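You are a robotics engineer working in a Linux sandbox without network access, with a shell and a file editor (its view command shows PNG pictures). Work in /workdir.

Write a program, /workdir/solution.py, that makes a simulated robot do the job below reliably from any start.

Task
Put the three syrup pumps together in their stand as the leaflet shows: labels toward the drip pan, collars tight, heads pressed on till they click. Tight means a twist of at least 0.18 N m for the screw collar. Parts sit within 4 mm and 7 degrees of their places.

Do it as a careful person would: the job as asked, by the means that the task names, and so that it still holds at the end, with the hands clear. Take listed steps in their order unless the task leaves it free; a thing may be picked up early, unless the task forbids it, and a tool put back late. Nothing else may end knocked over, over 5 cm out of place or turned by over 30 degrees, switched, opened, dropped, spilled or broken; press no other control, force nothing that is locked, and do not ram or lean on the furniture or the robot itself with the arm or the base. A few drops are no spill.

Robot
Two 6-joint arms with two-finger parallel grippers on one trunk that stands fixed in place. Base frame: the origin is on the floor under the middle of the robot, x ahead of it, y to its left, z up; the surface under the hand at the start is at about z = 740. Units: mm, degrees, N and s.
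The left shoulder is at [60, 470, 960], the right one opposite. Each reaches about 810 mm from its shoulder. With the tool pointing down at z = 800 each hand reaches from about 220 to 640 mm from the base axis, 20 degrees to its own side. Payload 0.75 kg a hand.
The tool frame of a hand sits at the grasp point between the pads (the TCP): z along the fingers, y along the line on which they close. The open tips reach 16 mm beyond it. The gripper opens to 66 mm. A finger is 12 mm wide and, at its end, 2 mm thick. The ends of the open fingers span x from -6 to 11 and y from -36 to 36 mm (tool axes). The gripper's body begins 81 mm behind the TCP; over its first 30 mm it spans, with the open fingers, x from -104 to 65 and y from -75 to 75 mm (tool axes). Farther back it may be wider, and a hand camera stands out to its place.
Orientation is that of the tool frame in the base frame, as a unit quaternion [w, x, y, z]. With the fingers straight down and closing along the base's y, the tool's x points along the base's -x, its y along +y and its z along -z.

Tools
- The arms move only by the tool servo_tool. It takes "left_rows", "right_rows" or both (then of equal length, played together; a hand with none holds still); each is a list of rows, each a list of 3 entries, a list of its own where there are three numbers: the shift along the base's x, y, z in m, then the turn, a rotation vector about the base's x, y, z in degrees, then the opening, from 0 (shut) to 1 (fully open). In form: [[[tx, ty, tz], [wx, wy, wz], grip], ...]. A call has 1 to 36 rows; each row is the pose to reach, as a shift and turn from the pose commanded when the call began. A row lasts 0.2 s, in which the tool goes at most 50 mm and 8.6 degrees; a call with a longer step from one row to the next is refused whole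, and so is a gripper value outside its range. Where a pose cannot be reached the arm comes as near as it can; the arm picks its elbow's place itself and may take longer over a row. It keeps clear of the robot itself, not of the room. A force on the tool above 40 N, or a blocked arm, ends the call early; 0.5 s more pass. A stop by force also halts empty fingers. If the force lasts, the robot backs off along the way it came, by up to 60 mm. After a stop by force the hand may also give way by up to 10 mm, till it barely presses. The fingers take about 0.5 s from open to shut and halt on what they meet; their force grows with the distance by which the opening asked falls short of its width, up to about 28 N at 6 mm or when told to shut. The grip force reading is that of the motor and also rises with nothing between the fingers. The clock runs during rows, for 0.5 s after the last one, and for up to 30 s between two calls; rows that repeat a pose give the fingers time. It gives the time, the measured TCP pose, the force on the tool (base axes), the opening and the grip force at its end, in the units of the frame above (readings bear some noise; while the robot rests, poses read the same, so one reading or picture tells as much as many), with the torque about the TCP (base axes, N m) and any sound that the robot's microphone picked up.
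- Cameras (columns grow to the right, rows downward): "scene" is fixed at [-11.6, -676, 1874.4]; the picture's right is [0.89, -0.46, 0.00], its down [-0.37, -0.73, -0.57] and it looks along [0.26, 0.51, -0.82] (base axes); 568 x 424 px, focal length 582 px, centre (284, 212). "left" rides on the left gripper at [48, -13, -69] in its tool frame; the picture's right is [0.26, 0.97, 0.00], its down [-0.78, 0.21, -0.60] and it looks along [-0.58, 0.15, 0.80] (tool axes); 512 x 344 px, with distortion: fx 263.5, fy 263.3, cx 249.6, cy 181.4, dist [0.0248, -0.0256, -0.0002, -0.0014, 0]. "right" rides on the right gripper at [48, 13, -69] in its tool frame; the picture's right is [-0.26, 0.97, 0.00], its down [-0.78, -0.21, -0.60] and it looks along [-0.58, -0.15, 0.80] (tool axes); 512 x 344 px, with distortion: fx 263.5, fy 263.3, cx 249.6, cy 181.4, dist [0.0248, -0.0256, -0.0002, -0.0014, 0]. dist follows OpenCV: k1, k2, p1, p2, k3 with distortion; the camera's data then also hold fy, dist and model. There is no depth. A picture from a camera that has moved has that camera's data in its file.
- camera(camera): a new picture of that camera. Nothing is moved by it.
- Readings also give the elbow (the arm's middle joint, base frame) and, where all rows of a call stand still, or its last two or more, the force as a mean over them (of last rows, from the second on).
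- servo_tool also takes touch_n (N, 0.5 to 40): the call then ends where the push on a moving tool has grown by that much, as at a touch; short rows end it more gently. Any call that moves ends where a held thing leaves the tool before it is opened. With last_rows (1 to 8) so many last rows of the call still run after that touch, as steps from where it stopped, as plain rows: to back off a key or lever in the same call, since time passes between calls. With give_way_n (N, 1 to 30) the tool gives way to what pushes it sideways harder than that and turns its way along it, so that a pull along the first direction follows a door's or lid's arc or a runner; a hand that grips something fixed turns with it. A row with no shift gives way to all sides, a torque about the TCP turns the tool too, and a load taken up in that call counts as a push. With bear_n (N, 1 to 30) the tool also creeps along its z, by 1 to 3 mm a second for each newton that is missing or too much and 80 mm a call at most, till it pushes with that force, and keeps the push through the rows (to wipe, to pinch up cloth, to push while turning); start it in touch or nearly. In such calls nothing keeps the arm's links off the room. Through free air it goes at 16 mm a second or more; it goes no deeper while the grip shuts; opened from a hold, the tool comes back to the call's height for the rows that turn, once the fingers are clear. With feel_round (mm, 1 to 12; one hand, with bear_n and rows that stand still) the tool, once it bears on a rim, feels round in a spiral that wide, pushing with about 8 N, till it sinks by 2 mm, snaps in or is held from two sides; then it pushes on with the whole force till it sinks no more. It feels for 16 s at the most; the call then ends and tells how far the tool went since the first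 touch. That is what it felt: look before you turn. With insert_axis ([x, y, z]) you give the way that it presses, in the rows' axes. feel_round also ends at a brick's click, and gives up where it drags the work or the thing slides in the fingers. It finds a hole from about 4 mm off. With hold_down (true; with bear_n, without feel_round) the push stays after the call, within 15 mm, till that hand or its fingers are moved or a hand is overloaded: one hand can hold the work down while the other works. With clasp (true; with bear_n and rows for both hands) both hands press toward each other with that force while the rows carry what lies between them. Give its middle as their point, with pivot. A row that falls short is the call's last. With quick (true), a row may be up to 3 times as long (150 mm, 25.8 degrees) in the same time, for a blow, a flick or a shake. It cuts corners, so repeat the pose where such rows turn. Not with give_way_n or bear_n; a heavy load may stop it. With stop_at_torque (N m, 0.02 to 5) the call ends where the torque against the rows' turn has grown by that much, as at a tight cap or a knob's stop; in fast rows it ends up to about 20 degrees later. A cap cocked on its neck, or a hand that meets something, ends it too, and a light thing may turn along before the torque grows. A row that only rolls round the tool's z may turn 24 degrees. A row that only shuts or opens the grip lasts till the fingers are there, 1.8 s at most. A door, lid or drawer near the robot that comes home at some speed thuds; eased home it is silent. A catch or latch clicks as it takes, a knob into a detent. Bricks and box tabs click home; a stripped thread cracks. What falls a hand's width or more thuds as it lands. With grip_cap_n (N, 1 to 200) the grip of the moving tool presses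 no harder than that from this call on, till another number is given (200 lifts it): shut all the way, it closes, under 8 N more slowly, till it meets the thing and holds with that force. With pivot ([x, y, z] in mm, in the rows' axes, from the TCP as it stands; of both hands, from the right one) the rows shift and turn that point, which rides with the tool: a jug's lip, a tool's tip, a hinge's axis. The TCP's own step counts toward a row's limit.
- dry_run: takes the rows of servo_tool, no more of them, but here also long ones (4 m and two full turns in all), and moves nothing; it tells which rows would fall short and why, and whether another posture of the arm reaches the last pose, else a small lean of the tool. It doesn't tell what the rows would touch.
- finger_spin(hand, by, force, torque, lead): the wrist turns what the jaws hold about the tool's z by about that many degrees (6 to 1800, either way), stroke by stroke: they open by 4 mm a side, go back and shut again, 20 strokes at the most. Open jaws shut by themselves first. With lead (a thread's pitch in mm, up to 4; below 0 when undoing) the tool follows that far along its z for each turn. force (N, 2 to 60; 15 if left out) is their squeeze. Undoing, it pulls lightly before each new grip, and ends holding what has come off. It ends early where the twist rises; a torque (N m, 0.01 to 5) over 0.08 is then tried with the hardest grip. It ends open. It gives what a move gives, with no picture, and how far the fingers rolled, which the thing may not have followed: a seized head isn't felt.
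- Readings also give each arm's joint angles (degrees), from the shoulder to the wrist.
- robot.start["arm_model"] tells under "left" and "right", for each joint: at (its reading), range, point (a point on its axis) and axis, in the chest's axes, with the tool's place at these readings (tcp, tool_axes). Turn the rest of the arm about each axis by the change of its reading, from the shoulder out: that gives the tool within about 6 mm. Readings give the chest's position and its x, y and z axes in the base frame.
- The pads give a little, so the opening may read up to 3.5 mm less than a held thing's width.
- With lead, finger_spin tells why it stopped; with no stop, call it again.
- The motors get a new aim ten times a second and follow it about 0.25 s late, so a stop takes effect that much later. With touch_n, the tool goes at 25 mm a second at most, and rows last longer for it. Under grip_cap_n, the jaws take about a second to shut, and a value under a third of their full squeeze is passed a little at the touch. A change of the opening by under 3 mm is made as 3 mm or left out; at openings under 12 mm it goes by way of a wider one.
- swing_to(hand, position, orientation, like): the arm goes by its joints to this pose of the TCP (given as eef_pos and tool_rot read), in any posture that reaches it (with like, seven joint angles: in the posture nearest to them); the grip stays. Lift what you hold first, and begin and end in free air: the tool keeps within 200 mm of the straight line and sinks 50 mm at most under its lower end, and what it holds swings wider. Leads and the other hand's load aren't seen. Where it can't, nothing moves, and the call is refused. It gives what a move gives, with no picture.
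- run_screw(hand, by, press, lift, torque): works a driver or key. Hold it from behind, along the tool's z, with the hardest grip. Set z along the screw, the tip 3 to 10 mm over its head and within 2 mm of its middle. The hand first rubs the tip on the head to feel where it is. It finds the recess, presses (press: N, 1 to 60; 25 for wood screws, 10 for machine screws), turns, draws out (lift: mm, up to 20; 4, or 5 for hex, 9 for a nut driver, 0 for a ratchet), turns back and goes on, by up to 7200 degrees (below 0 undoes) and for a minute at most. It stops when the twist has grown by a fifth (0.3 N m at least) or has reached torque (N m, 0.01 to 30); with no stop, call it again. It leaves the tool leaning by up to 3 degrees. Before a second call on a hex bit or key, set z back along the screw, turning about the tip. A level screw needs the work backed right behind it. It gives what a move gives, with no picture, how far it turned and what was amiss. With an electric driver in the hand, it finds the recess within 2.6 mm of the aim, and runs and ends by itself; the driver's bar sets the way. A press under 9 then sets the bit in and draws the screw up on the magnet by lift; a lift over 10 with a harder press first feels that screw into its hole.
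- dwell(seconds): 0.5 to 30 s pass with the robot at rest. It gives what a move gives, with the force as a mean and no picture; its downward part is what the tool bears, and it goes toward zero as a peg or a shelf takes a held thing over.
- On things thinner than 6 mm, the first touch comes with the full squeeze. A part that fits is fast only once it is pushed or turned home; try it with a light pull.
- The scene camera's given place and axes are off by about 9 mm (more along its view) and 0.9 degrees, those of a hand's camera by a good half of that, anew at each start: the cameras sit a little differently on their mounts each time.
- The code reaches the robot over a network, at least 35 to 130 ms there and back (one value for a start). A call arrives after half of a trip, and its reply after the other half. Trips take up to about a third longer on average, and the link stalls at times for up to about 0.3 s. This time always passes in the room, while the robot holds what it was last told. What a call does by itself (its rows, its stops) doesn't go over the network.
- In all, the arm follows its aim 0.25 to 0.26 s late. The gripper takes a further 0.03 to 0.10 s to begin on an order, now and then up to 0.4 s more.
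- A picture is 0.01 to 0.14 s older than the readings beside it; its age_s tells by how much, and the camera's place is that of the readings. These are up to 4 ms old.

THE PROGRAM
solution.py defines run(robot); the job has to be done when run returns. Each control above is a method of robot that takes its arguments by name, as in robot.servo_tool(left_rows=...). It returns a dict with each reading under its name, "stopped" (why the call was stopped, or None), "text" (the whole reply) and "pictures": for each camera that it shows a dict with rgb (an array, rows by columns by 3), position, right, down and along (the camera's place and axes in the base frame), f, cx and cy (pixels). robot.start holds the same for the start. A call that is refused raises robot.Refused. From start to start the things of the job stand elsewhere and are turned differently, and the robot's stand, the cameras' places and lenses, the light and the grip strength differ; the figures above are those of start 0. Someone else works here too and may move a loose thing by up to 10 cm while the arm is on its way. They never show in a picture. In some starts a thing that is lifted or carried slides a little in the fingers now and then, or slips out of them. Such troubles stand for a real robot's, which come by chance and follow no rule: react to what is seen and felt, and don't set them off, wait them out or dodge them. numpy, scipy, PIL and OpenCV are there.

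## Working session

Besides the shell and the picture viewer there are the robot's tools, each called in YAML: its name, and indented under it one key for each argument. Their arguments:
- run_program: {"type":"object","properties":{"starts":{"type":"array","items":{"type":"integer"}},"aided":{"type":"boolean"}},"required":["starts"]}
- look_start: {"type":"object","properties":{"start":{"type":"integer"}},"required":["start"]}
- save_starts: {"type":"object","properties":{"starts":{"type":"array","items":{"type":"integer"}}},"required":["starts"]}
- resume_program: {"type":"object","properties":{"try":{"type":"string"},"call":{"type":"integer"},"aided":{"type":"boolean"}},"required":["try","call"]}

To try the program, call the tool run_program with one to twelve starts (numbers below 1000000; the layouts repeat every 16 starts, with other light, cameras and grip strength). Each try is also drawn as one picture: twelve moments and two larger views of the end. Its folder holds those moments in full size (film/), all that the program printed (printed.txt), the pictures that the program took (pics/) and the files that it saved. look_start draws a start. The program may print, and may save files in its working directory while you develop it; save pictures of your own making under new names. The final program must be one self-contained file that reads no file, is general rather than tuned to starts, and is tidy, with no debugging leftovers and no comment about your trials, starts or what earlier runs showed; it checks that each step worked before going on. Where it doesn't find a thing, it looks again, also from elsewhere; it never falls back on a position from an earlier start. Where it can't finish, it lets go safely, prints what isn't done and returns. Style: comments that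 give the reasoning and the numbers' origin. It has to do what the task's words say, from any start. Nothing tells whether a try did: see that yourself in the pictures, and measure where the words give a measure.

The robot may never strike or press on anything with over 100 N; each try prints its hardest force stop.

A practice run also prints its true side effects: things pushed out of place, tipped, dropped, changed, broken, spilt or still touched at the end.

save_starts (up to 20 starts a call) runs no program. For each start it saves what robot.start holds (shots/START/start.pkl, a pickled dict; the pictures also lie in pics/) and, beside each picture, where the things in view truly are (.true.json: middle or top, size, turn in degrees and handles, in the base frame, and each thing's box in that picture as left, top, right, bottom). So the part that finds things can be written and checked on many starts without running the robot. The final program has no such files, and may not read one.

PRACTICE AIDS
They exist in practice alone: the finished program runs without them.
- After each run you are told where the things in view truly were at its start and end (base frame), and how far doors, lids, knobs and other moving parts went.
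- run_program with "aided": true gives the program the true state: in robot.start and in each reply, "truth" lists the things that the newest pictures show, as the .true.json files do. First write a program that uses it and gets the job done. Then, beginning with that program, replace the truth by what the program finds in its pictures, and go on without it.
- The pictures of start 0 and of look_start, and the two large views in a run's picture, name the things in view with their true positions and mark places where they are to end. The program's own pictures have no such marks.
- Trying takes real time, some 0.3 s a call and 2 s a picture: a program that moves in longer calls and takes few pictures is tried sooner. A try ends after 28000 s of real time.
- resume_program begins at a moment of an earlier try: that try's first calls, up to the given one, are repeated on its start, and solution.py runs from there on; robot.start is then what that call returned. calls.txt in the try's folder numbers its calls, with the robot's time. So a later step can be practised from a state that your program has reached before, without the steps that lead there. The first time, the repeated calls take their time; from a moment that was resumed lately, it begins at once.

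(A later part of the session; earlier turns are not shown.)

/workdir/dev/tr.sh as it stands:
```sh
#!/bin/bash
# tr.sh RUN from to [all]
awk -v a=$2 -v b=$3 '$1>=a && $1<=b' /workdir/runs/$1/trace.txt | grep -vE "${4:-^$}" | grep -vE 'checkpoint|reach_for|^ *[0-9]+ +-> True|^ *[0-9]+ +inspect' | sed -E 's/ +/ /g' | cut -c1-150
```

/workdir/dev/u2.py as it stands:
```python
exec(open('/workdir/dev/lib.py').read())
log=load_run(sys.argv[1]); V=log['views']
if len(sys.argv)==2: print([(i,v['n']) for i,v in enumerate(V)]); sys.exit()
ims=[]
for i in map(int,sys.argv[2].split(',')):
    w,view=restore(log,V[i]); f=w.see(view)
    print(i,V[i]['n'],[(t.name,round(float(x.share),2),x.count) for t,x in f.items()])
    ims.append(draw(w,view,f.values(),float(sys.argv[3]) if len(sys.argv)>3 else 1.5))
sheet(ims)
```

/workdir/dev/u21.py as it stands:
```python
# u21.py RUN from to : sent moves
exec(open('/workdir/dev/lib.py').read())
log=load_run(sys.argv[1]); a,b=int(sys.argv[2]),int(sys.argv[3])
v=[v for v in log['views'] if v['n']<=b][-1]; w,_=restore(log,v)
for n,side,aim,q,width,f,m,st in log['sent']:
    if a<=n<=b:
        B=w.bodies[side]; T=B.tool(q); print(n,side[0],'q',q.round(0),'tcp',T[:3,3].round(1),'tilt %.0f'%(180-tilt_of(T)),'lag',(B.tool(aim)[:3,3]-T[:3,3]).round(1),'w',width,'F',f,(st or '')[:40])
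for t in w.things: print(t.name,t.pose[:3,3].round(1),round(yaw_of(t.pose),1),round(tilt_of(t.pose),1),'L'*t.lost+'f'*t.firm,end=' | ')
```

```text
  File "solution.py", line 2474, in measure
    JG.clear(); p=thing.pose; r=_measure(w,thing,views); say('measure',show(thing),np.array(JG),r,np.round(gap(thing.pose,p),1),'firm'*thing.firm); return r
                                                                                                                                ~~~~~~^~~~~~~~~~~
TypeError: can't multiply sequence by non-int of type 'numpy.bool'

489 FAILED mustard head
521            ~^^^^^^^^^^
  File "solution.py", line 1544, in inspect
    if len(views) > 1 and self.world.measure(thing, views):
                          ~~~~~~~~~~~~~~~~~~^^^^^^^^^^^^^^
  File "solution.py", line 2474, in measure
    JG.clear(); p=thing.pose; r=_measure(w,thing,views); say('measure',show(thing),np.array(JG),r,np.round(gap(thing.pose,p),1),'firm'*thing.firm); return r
                                                                                                                                ~~~~~~^~~~~~~~~~~
TypeError: can't multiply sequence by non-int of type 'numpy.bool'

521 FAILED honey head
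530 done
calls 530 pics 140 cpu 173 t 1176.9

start 49: the program ran to its end; ended at 1327 s after 596 calls; force stops 0; side effects: none; picture: runs/032_start49/film.png
truly, at the start (base frame, mm): pump stand middle [462.0, 74.0, 767.0], turned -179.0 degrees; honey bottle middle [300.0, 285.0, 795.0], turned -124.0 degrees; pump middle [520.0, -195.0, 812.0], turned -90.0 degrees; mustard bottle middle [340.0, 205.0, 795.0], turned -90.0 degrees; pump middle [520.0, -245.0, 812.0], turned -90.0 degrees; molasses bottle middle [319.0, 372.0, 795.0], turned 57.0 degrees; pump middle [520.0, -295.0, 812.0], turned -90.0 degrees; drip pan middle [418.0, 318.0, 760.0], turned -100.0 degrees; drip grate middle [515.0, 290.0, 764.0], turned -90.0 degrees; screw collar middle [425.0, -170.0, 759.0], turned -90.0 degrees; pump head middle [507.0, -87.0, 761.0], turned -131.0 degrees; screw collar middle [425.0, -245.0, 759.0], turned -90.0 degrees; pump head middle [414.0, -77.0, 761.0], turned 124.0 degrees; screw collar middle [418.0, -340.0, 759.0], turned -12.0 degrees; pump head middle [505.0, -383.0, 752.0], turned -119.0 degrees; pump drainer middle [520.0, -245.0, 792.0], turned -90.0 degrees
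truly, at the end (base frame, mm): pump stand middle [350.0, 66.0, 767.0], turned -162.0 degrees; honey bottle middle [433.0, 61.0, 803.0], turned -162.0 degrees; mustard bottle middle [359.0, 38.0, 803.0], turned -162.0 degrees; molasses bottle middle [284.0, 14.0, 803.0], turned -162.0 degrees; pump middle [283.0, 14.0, 826.0], turned -40.0 degrees; drip pan middle [339.0, 100.0, 768.0], turned 18.0 degrees; drip grate middle [340.0, 100.0, 776.0], turned -162.0 degrees; screw collar middle [433.0, 61.0, 850.0], turned 33.0 degrees; pump head middle [277.0, 33.0, 880.0], turned -163.0 degrees; screw collar middle [359.0, 38.0, 850.0], turned -22.0 degrees; pump head middle [428.0, 80.0, 880.0], turned -163.0 degrees; screw collar middle [284.0, 14.0, 850.0], turned 50.0 degrees; pump head middle [355.0, 57.0, 881.0], turned -165.0 degrees; pump drainer middle [517.0, -246.0, 792.0], turned -90.0 degrees; napkin middle [636.0, -548.0, 759.0], its own corners [[619.0, -626.0, 741.0], [557.0, -528.0, 741.0], [727.0, -451.0, 741.0], [760.0, -629.0, 741.0]], 32% lying open
ld.measure(thing, views):
                          ~~~~~~~~~~~~~~~~~~^^^^^^^^^^^^^^
  File "solution.py", line 2474, in measure
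    JG.clear(); p=thing.pose; r=_measure(w,thing,views); say('measure',show(thing),np.array(JG),r,np.round(gap(thing.pose,p),1),'firm'*thing.firm); return r
                                                                                                                                ~~~~~~^~~~~~~~~~~
TypeError: can't multiply sequence by non-int of type 'numpy.bool'

393 FAILED molasses collar
425            ~^^^^^^^^^^
  File "solution.py", line 1544, in inspect
    if len(views) > 1 and self.world.measure(thing, views):
                          ~~~~~~~~~~~~~~~~~~^^^^^^^^^^^^^^
  File "solution.py", line 2474, in measure
    JG.clear(); p=thing.pose; r=_measure(w,thing,views); say('measure',show(thing),np.array(JG),r,np.round(gap(thing.pose,p),1),'firm'*thing.firm); return r
                                                                                                                                ~~~~~~^~~~~~~~~~~
TypeError: can't multiply sequence by non-int of type 'numpy.bool'

425 FAILED honey head
456 trying again: the head does not click
536            ~^^^^^^^^^^
  File "solution.py", line 1544, in inspect
    if len(views) > 1 and self.world.measure(thing, views):
                          ~~~~~~~~~~~~~~~~~~^^^^^^^^^^^^^^
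  File "solution.py", line 2474, in measure
    JG.clear(); p=thing.pose; r=_measure(w,thing,views); say('measure',show(thing),np.array(JG),r,np.round(gap(thing.pose,p),1),'firm'*thing.firm); return r
                                                                                                                                ~~~~~~^~~~~~~~~~~
TypeError: can't multiply sequence by non-int of type 'numpy.bool'

536 FAILED mustard head
587            ~^^^^^^^^^^
  File "solution.py", line 1544, in inspect
    if len(views) > 1 and self.world.measure(thing, views):
                          ~~~~~~~~~~~~~~~~~~^^^^^^^^^^^^^^
  File "solution.py", line 2474, in measure
    JG.clear(); p=thing.pose; r=_measure(w,thing,views); say('measure',show(thing),np.array(JG),r,np.round(gap(thing.pose,p),1),'firm'*thing.firm); return r
                                                                                                                                ~~~~~~^~~~~~~~~~~
TypeError: can't multiply sequence by non-int of type 'numpy.bool'

587 FAILED molasses head
596 done
calls 596 pics 150 cpu 175 t 1326.8

start 50: the program ran to its end; ended at 1404 s after 607 calls; force stops 0; side effects: none; picture: runs/032_start50/film.png
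truly, at the start (base frame, mm): pump stand middle [452.0, 103.0, 767.0], turned 16.0 degrees; honey bottle middle [369.0, 394.0, 795.0], turned 28.0 degrees; pump middle [570.0, -95.0, 812.0], turned -90.0 degrees; mustard bottle middle [339.0, 311.0, 795.0], turned -2.0 degrees; pump middle [570.0, -145.0, 812.0], turned -90.0 degrees; molasses bottle middle [344.0, 507.0, 795.0], turned -35.0 degrees; pump middle [570.0, -195.0, 812.0], turned -90.0 degrees; drip pan middle [480.0, 390.0, 760.0], turned -90.0 degrees; drip grate middle [615.0, 448.0, 764.0], turned 60.0 degrees; screw collar middle [496.0, -150.0, 759.0], turned -160.0 degrees; pump head middle [605.0, -28.0, 761.0], turned -86.0 degrees; screw collar middle [433.0, -142.0, 759.0], turned -55.0 degrees; pump head middle [355.0, -133.0, 761.0], turned 92.0 degrees; screw collar middle [426.0, -207.0, 759.0], turned -33.0 degrees; pump head middle [418.0, -286.0, 752.0], turned 118.0 degrees; pump drainer middle [570.0, -145.0, 792.0], turned -90.0 degrees
truly, at the end (base frame, mm): pump stand middle [392.0, 41.0, 767.0], turned 90.0 degrees; honey bottle middle [363.0, -37.0, 803.0], turned 90.0 degrees; pump middle [362.0, 118.0, 826.0], turned -60.0 degrees; mustard bottle middle [362.0, 41.0, 803.0], turned 91.0 degrees; pump middle [362.0, 41.0, 826.0], turned -58.0 degrees; molasses bottle middle [362.0, 118.0, 803.0], turned 90.0 degrees; pump middle [363.0, -36.0, 826.0], turned -59.0 degrees; drip pan middle [429.0, 35.0, 771.0], turned -90.0 degrees; drip grate middle [430.0, 34.0, 779.0], turned -90.0 degrees; screw collar middle [362.0, 41.0, 850.0], turned -133.0 degrees; pump head middle [382.0, -36.0, 882.0], turned 91.0 degrees; screw collar middle [362.0, 118.0, 850.0], turned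 34.0 degrees; pump head middle [382.0, 116.0, 880.0], turned 85.0 degrees; screw collar middle [363.0, -37.0, 850.0], turned -22.0 degrees; pump head middle [382.0, 42.0, 881.0], turned 91.0 degrees; napkin middle [686.0, -448.0, 759.0], its own corners [[669.0, -526.0, 741.0], [607.0, -428.0, 741.0], [777.0, -351.0, 741.0], [810.0, -529.0, 741.0]], 32% lying open
     ~~~~~~~~~~~~~~~~~~^^^^^^^^^^^^^^
  File "solution.py", line 2474, in measure
    JG.clear(); p=thing.pose; r=_measure(w,thing,views); say('measure',show(thing),np.array(JG),r,np.round(gap(thing.pose,p),1),'firm'*thing.firm); return r
                                                                                                                                ~~~~~~^~~~~~~~~~~
TypeError: can't multiply sequence by non-int of type 'numpy.bool'

422 FAILED honey collar
463            ~^^^^^^^^^^
  File "solution.py", line 1544, in inspect
    if len(views) > 1 and self.world.measure(thing, views):
                          ~~~~~~~~~~~~~~~~~~^^^^^^^^^^^^^^
  File "solution.py", line 2474, in measure
    JG.clear(); p=thing.pose; r=_measure(w,thing,views); say('measure',show(thing),np.array(JG),r,np.round(gap(thing.pose,p),1),'firm'*thing.firm); return r
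                                                                                                                                ~~~~~~^~~~~~~~~~~
TypeError: can't multiply sequence by non-int of type 'numpy.bool'

463 FAILED molasses head
464 trying again: the head seems out of reach
508            ~^^^^^^^^^^
  File "solution.py", line 1544, in inspect
    if len(views) > 1 and self.world.measure(thing, views):
                          ~~~~~~~~~~~~~~~~~~^^^^^^^^^^^^^^
  File "solution.py", line 2474, in measure
    JG.clear(); p=thing.pose; r=_measure(w,thing,views); say('measure',show(thing),np.array(JG),r,np.round(gap(thing.pose,p),1),'firm'*thing.firm); return r
                                                                                                                                ~~~~~~^~~~~~~~~~~
TypeError: can't multiply sequence by non-int of type 'numpy.bool'

508 FAILED mustard head
510 trying again: the head seems out of reach
594            ~^^^^^^^^^^
  File "solution.py", line 1544, in inspect
    if len(views) > 1 and self.world.measure(thing, views):
                          ~~~~~~~~~~~~~~~~~~^^^^^^^^^^^^^^
  File "solution.py", line 2474, in measure
    JG.clear(); p=thing.pose; r=_measure(w,thing,views); say('measure',show(thing),np.array(JG),r,np.round(gap(thing.pose,p),1),'firm'*thing.firm); return r
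                                                                                                                                ~~~~~~^~~~~~~~~~~
TypeError: can't multiply sequence by non-int of type 'numpy.bool'

594 FAILED honey head
607 done
calls 607 pics 155 cpu 182 t 1404.2

start 51: the program ran to its end; ended at 493 s after 141 calls; force stops 0; side effects: none; picture: runs/032_start51/film.png
truly, at the start (base frame, mm): pump stand middle [455.0, 26.0, 767.0], turned 174.0 degrees; honey bottle middle [540.0, 169.0, 795.0], turned -159.0 degrees; pump middle [513.0, -202.0, 812.0], turned -90.0 degrees; mustard bottle middle [351.0, 182.0, 795.0], turned 77.0 degrees; pump middle [513.0, -252.0, 812.0], turned -90.0 degrees; molasses bottle middle [354.0, 270.0, 795.0], turned 164.0 degrees; pump middle [512.0, -302.0, 812.0], turned -90.0 degrees; drip pan middle [425.0, 284.0, 760.0], turned -90.0 degrees; drip grate middle [560.0, 340.0, 764.0], turned 24.0 degrees; screw collar middle [445.0, -211.0, 759.0], turned 178.0 degrees; pump head middle [499.0, -95.0, 761.0], turned -71.0 degrees; screw collar middle [399.0, -270.0, 759.0], turned -123.0 degrees; pump head middle [415.0, -138.0, 761.0], turned -23.0 degrees; screw collar middle [370.0, -364.0, 759.0], turned -41.0 degrees; pump head middle [304.0, -383.0, 764.0], turned -172.0 degrees; pump drainer middle [513.0, -252.0, 792.0], turned -90.0 degrees
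truly, at the end (base frame, mm): pump stand middle [455.0, 26.0, 767.0], turned 174.0 degrees; honey bottle middle [540.0, 169.0, 795.0], turned -159.0 degrees; pump middle [513.0, -202.0, 812.0], turned -90.0 degrees; mustard bottle middle [351.0, 182.0, 795.0], turned 77.0 degrees; pump middle [513.0, -252.0, 812.0], turned -90.0 degrees; molasses bottle middle [354.0, 270.0, 795.0], turned 164.0 degrees; pump middle [512.0, -302.0, 812.0], turned -90.0 degrees; drip pan middle [425.0, 284.0, 760.0], turned -90.0 degrees; drip grate middle [560.0, 340.0, 764.0], turned 24.0 degrees; screw collar middle [445.0, -211.0, 759.0], turned 178.0 degrees; pump head middle [499.0, -95.0, 761.0], turned -71.0 degrees; screw collar middle [399.0, -270.0, 759.0], turned -123.0 degrees; pump head middle [415.0, -138.0, 761.0], turned -23.0 degrees; screw collar middle [370.0, -364.0, 759.0], turned -41.0 degrees; pump head middle [304.0, -383.0, 764.0], turned -172.0 degrees; pump drainer middle [513.0, -252.0, 792.0], turned -90.0 degrees
141 2516, in go
    _go(s,arm,goal,floor)
    ~~~^^^^^^^^^^^^^^^^^^
  File "solution.py", line 1473, in go
    arm.follow(np.array([np.interp(ticks, clock, joint) for joint in way.T]).T)
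    ~~~~~~~~~~^^^^^^^^^^^^^^^^^^^^^^^^^^^^^^^^^^^^^^^^^^^^^^^^^^^^^^^^^^^^^^^^^
  File "solution.py", line 1201, in follow
    self.send(aims[1:count + 1], **options)
    ~~~~~~~~~^^^^^^^^^^^^^^^^^^^^^^^^^^^^^^
  File "solution.py", line 2425, in send
    try: _send(s,aims,**k)
         ~~~~~^^^^^^^^^^^^
  File "solution.py", line 1225, in send
    raise Trouble(stopped)
<run_path>.Trouble: stopped in row 18 (left hand): the arm was blocked (hand on something outside); the commanded pose is now the measured one

calls 141 pics 55 cpu 159 t 493.2

start 62: the program ran to its end; ended at 1439 s after 633 calls; force stops 0; side effects: none; picture: runs/032_start62/film.png
truly, at the start (base frame, mm): pump stand middle [454.0, 100.0, 767.0], turned 169.0 degrees; honey bottle middle [400.0, 305.0, 795.0], turned -91.0 degrees; pump middle [569.0, -184.0, 812.0], turned -91.0 degrees; mustard bottle middle [344.0, 232.0, 795.0], turned 179.0 degrees; pump middle [568.0, -234.0, 812.0], turned -91.0 degrees; molasses bottle middle [355.0, 387.0, 795.0], turned -56.0 degrees; pump middle [566.0, -284.0, 812.0], turned -91.0 degrees; drip pan middle [490.0, 303.0, 760.0], turned -91.0 degrees; drip grate middle [598.0, 317.0, 764.0], turned -98.0 degrees; screw collar middle [456.0, -176.0, 759.0], turned -137.0 degrees; pump head middle [395.0, -115.0, 761.0], turned 90.0 degrees; screw collar middle [446.0, -238.0, 759.0], turned -26.0 degrees; pump head middle [378.0, -230.0, 761.0], turned -91.0 degrees; screw collar middle [471.0, -307.0, 759.0], turned -91.0 degrees; pump head middle [295.0, -303.0, 749.0], turned -90.0 degrees; pump drainer middle [568.0, -234.0, 792.0], turned -91.0 degrees
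truly, at the end (base frame, mm): pump stand middle [403.0, 48.0, 767.0], turned 125.0 degrees; honey bottle middle [423.0, -33.0, 803.0], turned 125.0 degrees; pump middle [334.0, 95.0, 826.0], turned -54.0 degrees; mustard bottle middle [378.0, 30.0, 803.0], turned 125.0 degrees; molasses bottle middle [334.0, 94.0, 803.0], turned 125.0 degrees; drip pan middle [432.0, 69.0, 768.0], turned -55.0 degrees; drip grate middle [433.0, 68.0, 776.0], turned -55.0 degrees; screw collar middle [334.0, 94.0, 850.0], turned -76.0 degrees; pump head middle [350.0, 107.0, 881.0], turned 126.0 degrees; screw collar middle [378.0, 30.0, 850.0], turned 6.0 degrees; pump head middle [395.0, 42.0, 880.0], turned 124.0 degrees; screw collar middle [423.0, -33.0, 850.0], turned -56.0 degrees; pump head middle [440.0, -21.0, 881.0], turned 127.0 degrees; pump drainer middle [567.0, -234.0, 792.0], turned -91.0 degrees
in inspect
    if len(views) > 1 and self.world.measure(thing, views):
                          ~~~~~~~~~~~~~~~~~~^^^^^^^^^^^^^^
  File "solution.py", line 2474, in measure
    JG.clear(); p=thing.pose; r=_measure(w,thing,views); say('measure',show(thing),np.array(JG),r,np.round(gap(thing.pose,p),1),'firm'*thing.firm); return r
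                                                                                                                                ~~~~~~^~~~~~~~~~~
TypeError: can't multiply sequence by non-int of type 'numpy.bool'

465 FAILED honey collar
497            ~^^^^^^^^^^
  File "solution.py", line 1544, in inspect
    if len(views) > 1 and self.world.measure(thing, views):
                          ~~~~~~~~~~~~~~~~~~^^^^^^^^^^^^^^
  File "solution.py", line 2474, in measure
    JG.clear(); p=thing.pose; r=_measure(w,thing,views); say('measure',show(thing),np.array(JG),r,np.round(gap(thing.pose,p),1),'firm'*thing.firm); return r
                                                                                                                                ~~~~~~^~~~~~~~~~~
TypeError: can't multiply sequence by non-int of type 'numpy.bool'

497 FAILED molasses head
529            ~^^^^^^^^^^
  File "solution.py", line 1544, in inspect
    if len(views) > 1 and self.world.measure(thing, views):
                          ~~~~~~~~~~~~~~~~~~^^^^^^^^^^^^^^
  File "solution.py", line 2474, in measure
    JG.clear(); p=thing.pose; r=_measure(w,thing,views); say('measure',show(thing),np.array(JG),r,np.round(gap(thing.pose,p),1),'firm'*thing.firm); return r
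                                                                                                                                ~~~~~~^~~~~~~~~~~
TypeError: can't multiply sequence by non-int of type 'numpy.bool'

529 FAILED mustard head
623            ~^^^^^^^^^^
  File "solution.py", line 1544, in inspect
    if len(views) > 1 and self.world.measure(thing, views):
                          ~~~~~~~~~~~~~~~~~~^^^^^^^^^^^^^^
  File "solution.py", line 2474, in measure
    JG.clear(); p=thing.pose; r=_measure(w,thing,views); say('measure',show(thing),np.array(JG),r,np.round(gap(thing.pose,p),1),'firm'*thing.firm); return r
                                                                                                                                ~~~~~~^~~~~~~~~~~
TypeError: can't multiply sequence by non-int of type 'numpy.bool'

623 FAILED honey head
633 done
calls 633 pics 177 cpu 227 t 1438.6
```

```bash
cd /workdir/dev; ./tr.sh 032_start51 0 200 | cut -c1-190; python3 u21.py 032_start51 134 141 | cut -c1-250
```

```text
 52 discover [6] [20] [[200 -500] [740 680]] [740.00 750.00]
 52 find rack 0.95<511 -249 751 y89 t0> 0.94<511 -249 751 y89 t0> 0.59<302 81 746 y90 t1> 0.59<420 295 736 y90 t9> 0.57<428 291 737 y91 t4>
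 52 find pan 0.90<421 287 747 y90 t2> 0.90<421 287 746 y89 t4> 0.87<421 304 749 y90 t0> 0.51<639 86 740 y98 t6> 0.50<665 -125 753 y96 t22>
 55 see 20 l 
 57 see 21 l 
 57 measure pan3 [0.91 0. ] True [ 1. -0.7 2.7 -1.7 -1.9 0.1] firm
 57 find grate 1.03<557 341 750 y24 t0> 1.02<557 341 749 y23 t0> 0.89<563 343 740 y24 t2>
 57 find honey 0.98<539 174 746 y22 t0>
 57 find mustard 0.95<348 184 749 y166 t0> 0.54<305 207 771 y76 t92> 0.53<337 155 760 y165 t67> 0.50<338 281 767 y-11 t99> 0.49<305 216 778 y84 t84>
 57 find molasses 1.07<350 274 748 y74 t0> 0.77<215 153 764 y-15 t89> 0.76<212 152 759 y-15 t89> 0.65<219 176 773 y-15 t90> 0.59<216 170 770 y-16 t96>
 57 discover [6] [20] [[200 -500] [740 680]] [740.00 750.00]
 57 find collar 0.98<365 -361 744 y40 t1> 0.94<397 -269 742 y58 t2> 0.89<554 60 761 y76 t83> 0.83<443 -208 746 y161 t1> 0.83<631 121 763 y86 t63>
 57 find head 0.95<516 -87 746 y-70 t2> 0.94<421 -117 746 y-22 t0> 0.79<518 -87 765 y98 t169> 0.65<421 -114 767 y-159 t160> 0.62<514 -76 756 y-90 t85>
 57 find collar 0.96<397 -268 743 y61 t2> 0.84<553 58 760 y77 t84> 0.83<443 -208 746 y161 t1> 0.78<629 121 762 y98 t68> 0.76<621 50 760 y111 t73>
 57 find head 0.94<421 -118 746 y-22 t0> 0.69<421 -114 767 y-155 t161> 0.62<304 -399 740 y-139 t11> 0.62<306 -402 760 y8 t176> 0.61<656 151 772 y6 t12
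 57 find collar 0.85<443 -208 746 y161 t1> 0.82<554 58 763 y86 t83> 0.79<634 120 758 y90 t66> 0.77<620 49 762 y113 t73> 0.71<624 20 758 y105 t68>
 60 see 22 r rack2:0.99 pump11:0.84 pump14:0.94 head13:1.03 coll12:0.76
 62 see 23 r rack2:1.02 pump8:0.91 pump11:0.97 pump14:1.00 head10:1.03 coll12:0.99
 62 measure collar15 [0.91 0. ] True [-1.1 0.4 3.4 0.8 1.2 4.8] firm
 62 find head 0.66<655 154 772 y9 t121> 0.63<303 -398 739 y-151 t12> 0.61<303 -400 738 y-150 t12> 0.58<305 -401 758 y65 t177> 0.57<378 257 769 y-22 t1
 113 discover [] [40] [[200 -500] [740 680]] [740.00 750.00]
 113 discover [head16] [40] [[200 -500] [740 680]] [740.00 750.00]
 113 find head 0.69<302 -406 757 y20 t156> 0.66<302 -397 741 y-143 t13> 0.63<303 -396 743 y-145 t14> 0.61<418 362 754 y-4 t84> 0.56<700 -184 751 y-156
 115 see 44 r coll9:1.06 coll12:0.85
 117 see 45 r coll9:1.10
 117 measure head16 [0.54 0.5 0.55 0.38 0.47 0. ] False [0. 0. 0. 0. 0. 0.] 
 119 see 46 r coll9:0.98
 119 measure head16 [0.57 0.59 0.6 0.35 0.55 0. ] False [0. 0. 0. 0. 0. 0.] 
 119 -> False
 141 !! [] stopped in row 18 (left hand): the arm was blocked (hand on something outside); the commanded pose is now the measured one
 141 >> 2516, in go
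134 l q [-14.  30.  68.   0.  83. 108.] tcp [539.5 351.1 955. ] tilt 1 lag [4.  1.1 9.6] w 66.0 F [-9.8, 2.0, -1.9] 
136 l q [-19.  29.  71.   7.  88. -15.] tcp [502.6 341.9 947.7] tilt 11 lag [-0.6 -2.  15.1] w 66.0 F [10.3, -2.1, -0.3] 
137 l q [-21.  28.  73.   9.  90. -49.] tcp [492.  340.5 946.5] tilt 14 lag [ 0.2 -2.2 14.3] w 66.0 F [6.5, -2.1, 0.0] 
139 l q [ -5.   8. 103. -13.  83. -88.] tcp [385.  396.4 953.3] tilt 19 lag [0.7 1.5 7.6] w 66.0 F [6.3, -1.2, 0.5] 
141 l q [ 35. -14. 128. -14.  76.  28.] tcp [267.2 559.4 951. ] tilt 17 lag [-22.3  34.5   2.3] w 66.0 F [-2.7, -1.4, 0.6] stopped in row 18 (left hand): the arm w
stand [452.9  27.9 749.9] 174.0 0.0 f | board [422.   16.4 749.7] -0.2 0.1  | rack [ 511.1 -249.3  750.5] 89.9 0.3 f | pan [422.8 286.7 749.8] 90.3 0.1 f | grate [557.2 342.8 750.1] 24.2 0.0 f | honey [537.1 171.8 750.1] 22.1 0.2 f | mustard [348.8 1
```

```bash
cd /workdir/dev; python3 u2.py 032_start51 44,45,46,54 1.5; ls /workdir/runs/032_start51/film
```

```text
44 115 [('rack', 0.86, 87), ('head', 0.6, 134), ('collar', 0.85, 144), ('collar', 0.68, 43), ('board', 0.86, 39)]
45 117 [('stand', 0.56, 209), ('rack', 0.73, 36), ('pan', 0.94, 19), ('mustard', 0.76, 38), ('head', 0.85, 45), ('head', 0.73, 110), ('head', 0.61, 128), ('collar', 0.88, 109), ('collar', 0.89, 155), ('collar', 0.79, 116), ('board', 0.69, 97)]
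46 119 [('head', 0.67, 101), ('collar', 0.78, 134), ('board', 0.72, 18)]
54 140 [('pan', 0.94, 48), ('board', 0.98, 31)]
00_0s.png
01_19s.png
02_44s.png
03_66s.png
04_90s.png
05_115s.png
06_141s.png
07_246s.png
08_296s.png
09_358s.png
10_436s.png
11_493s.png
```

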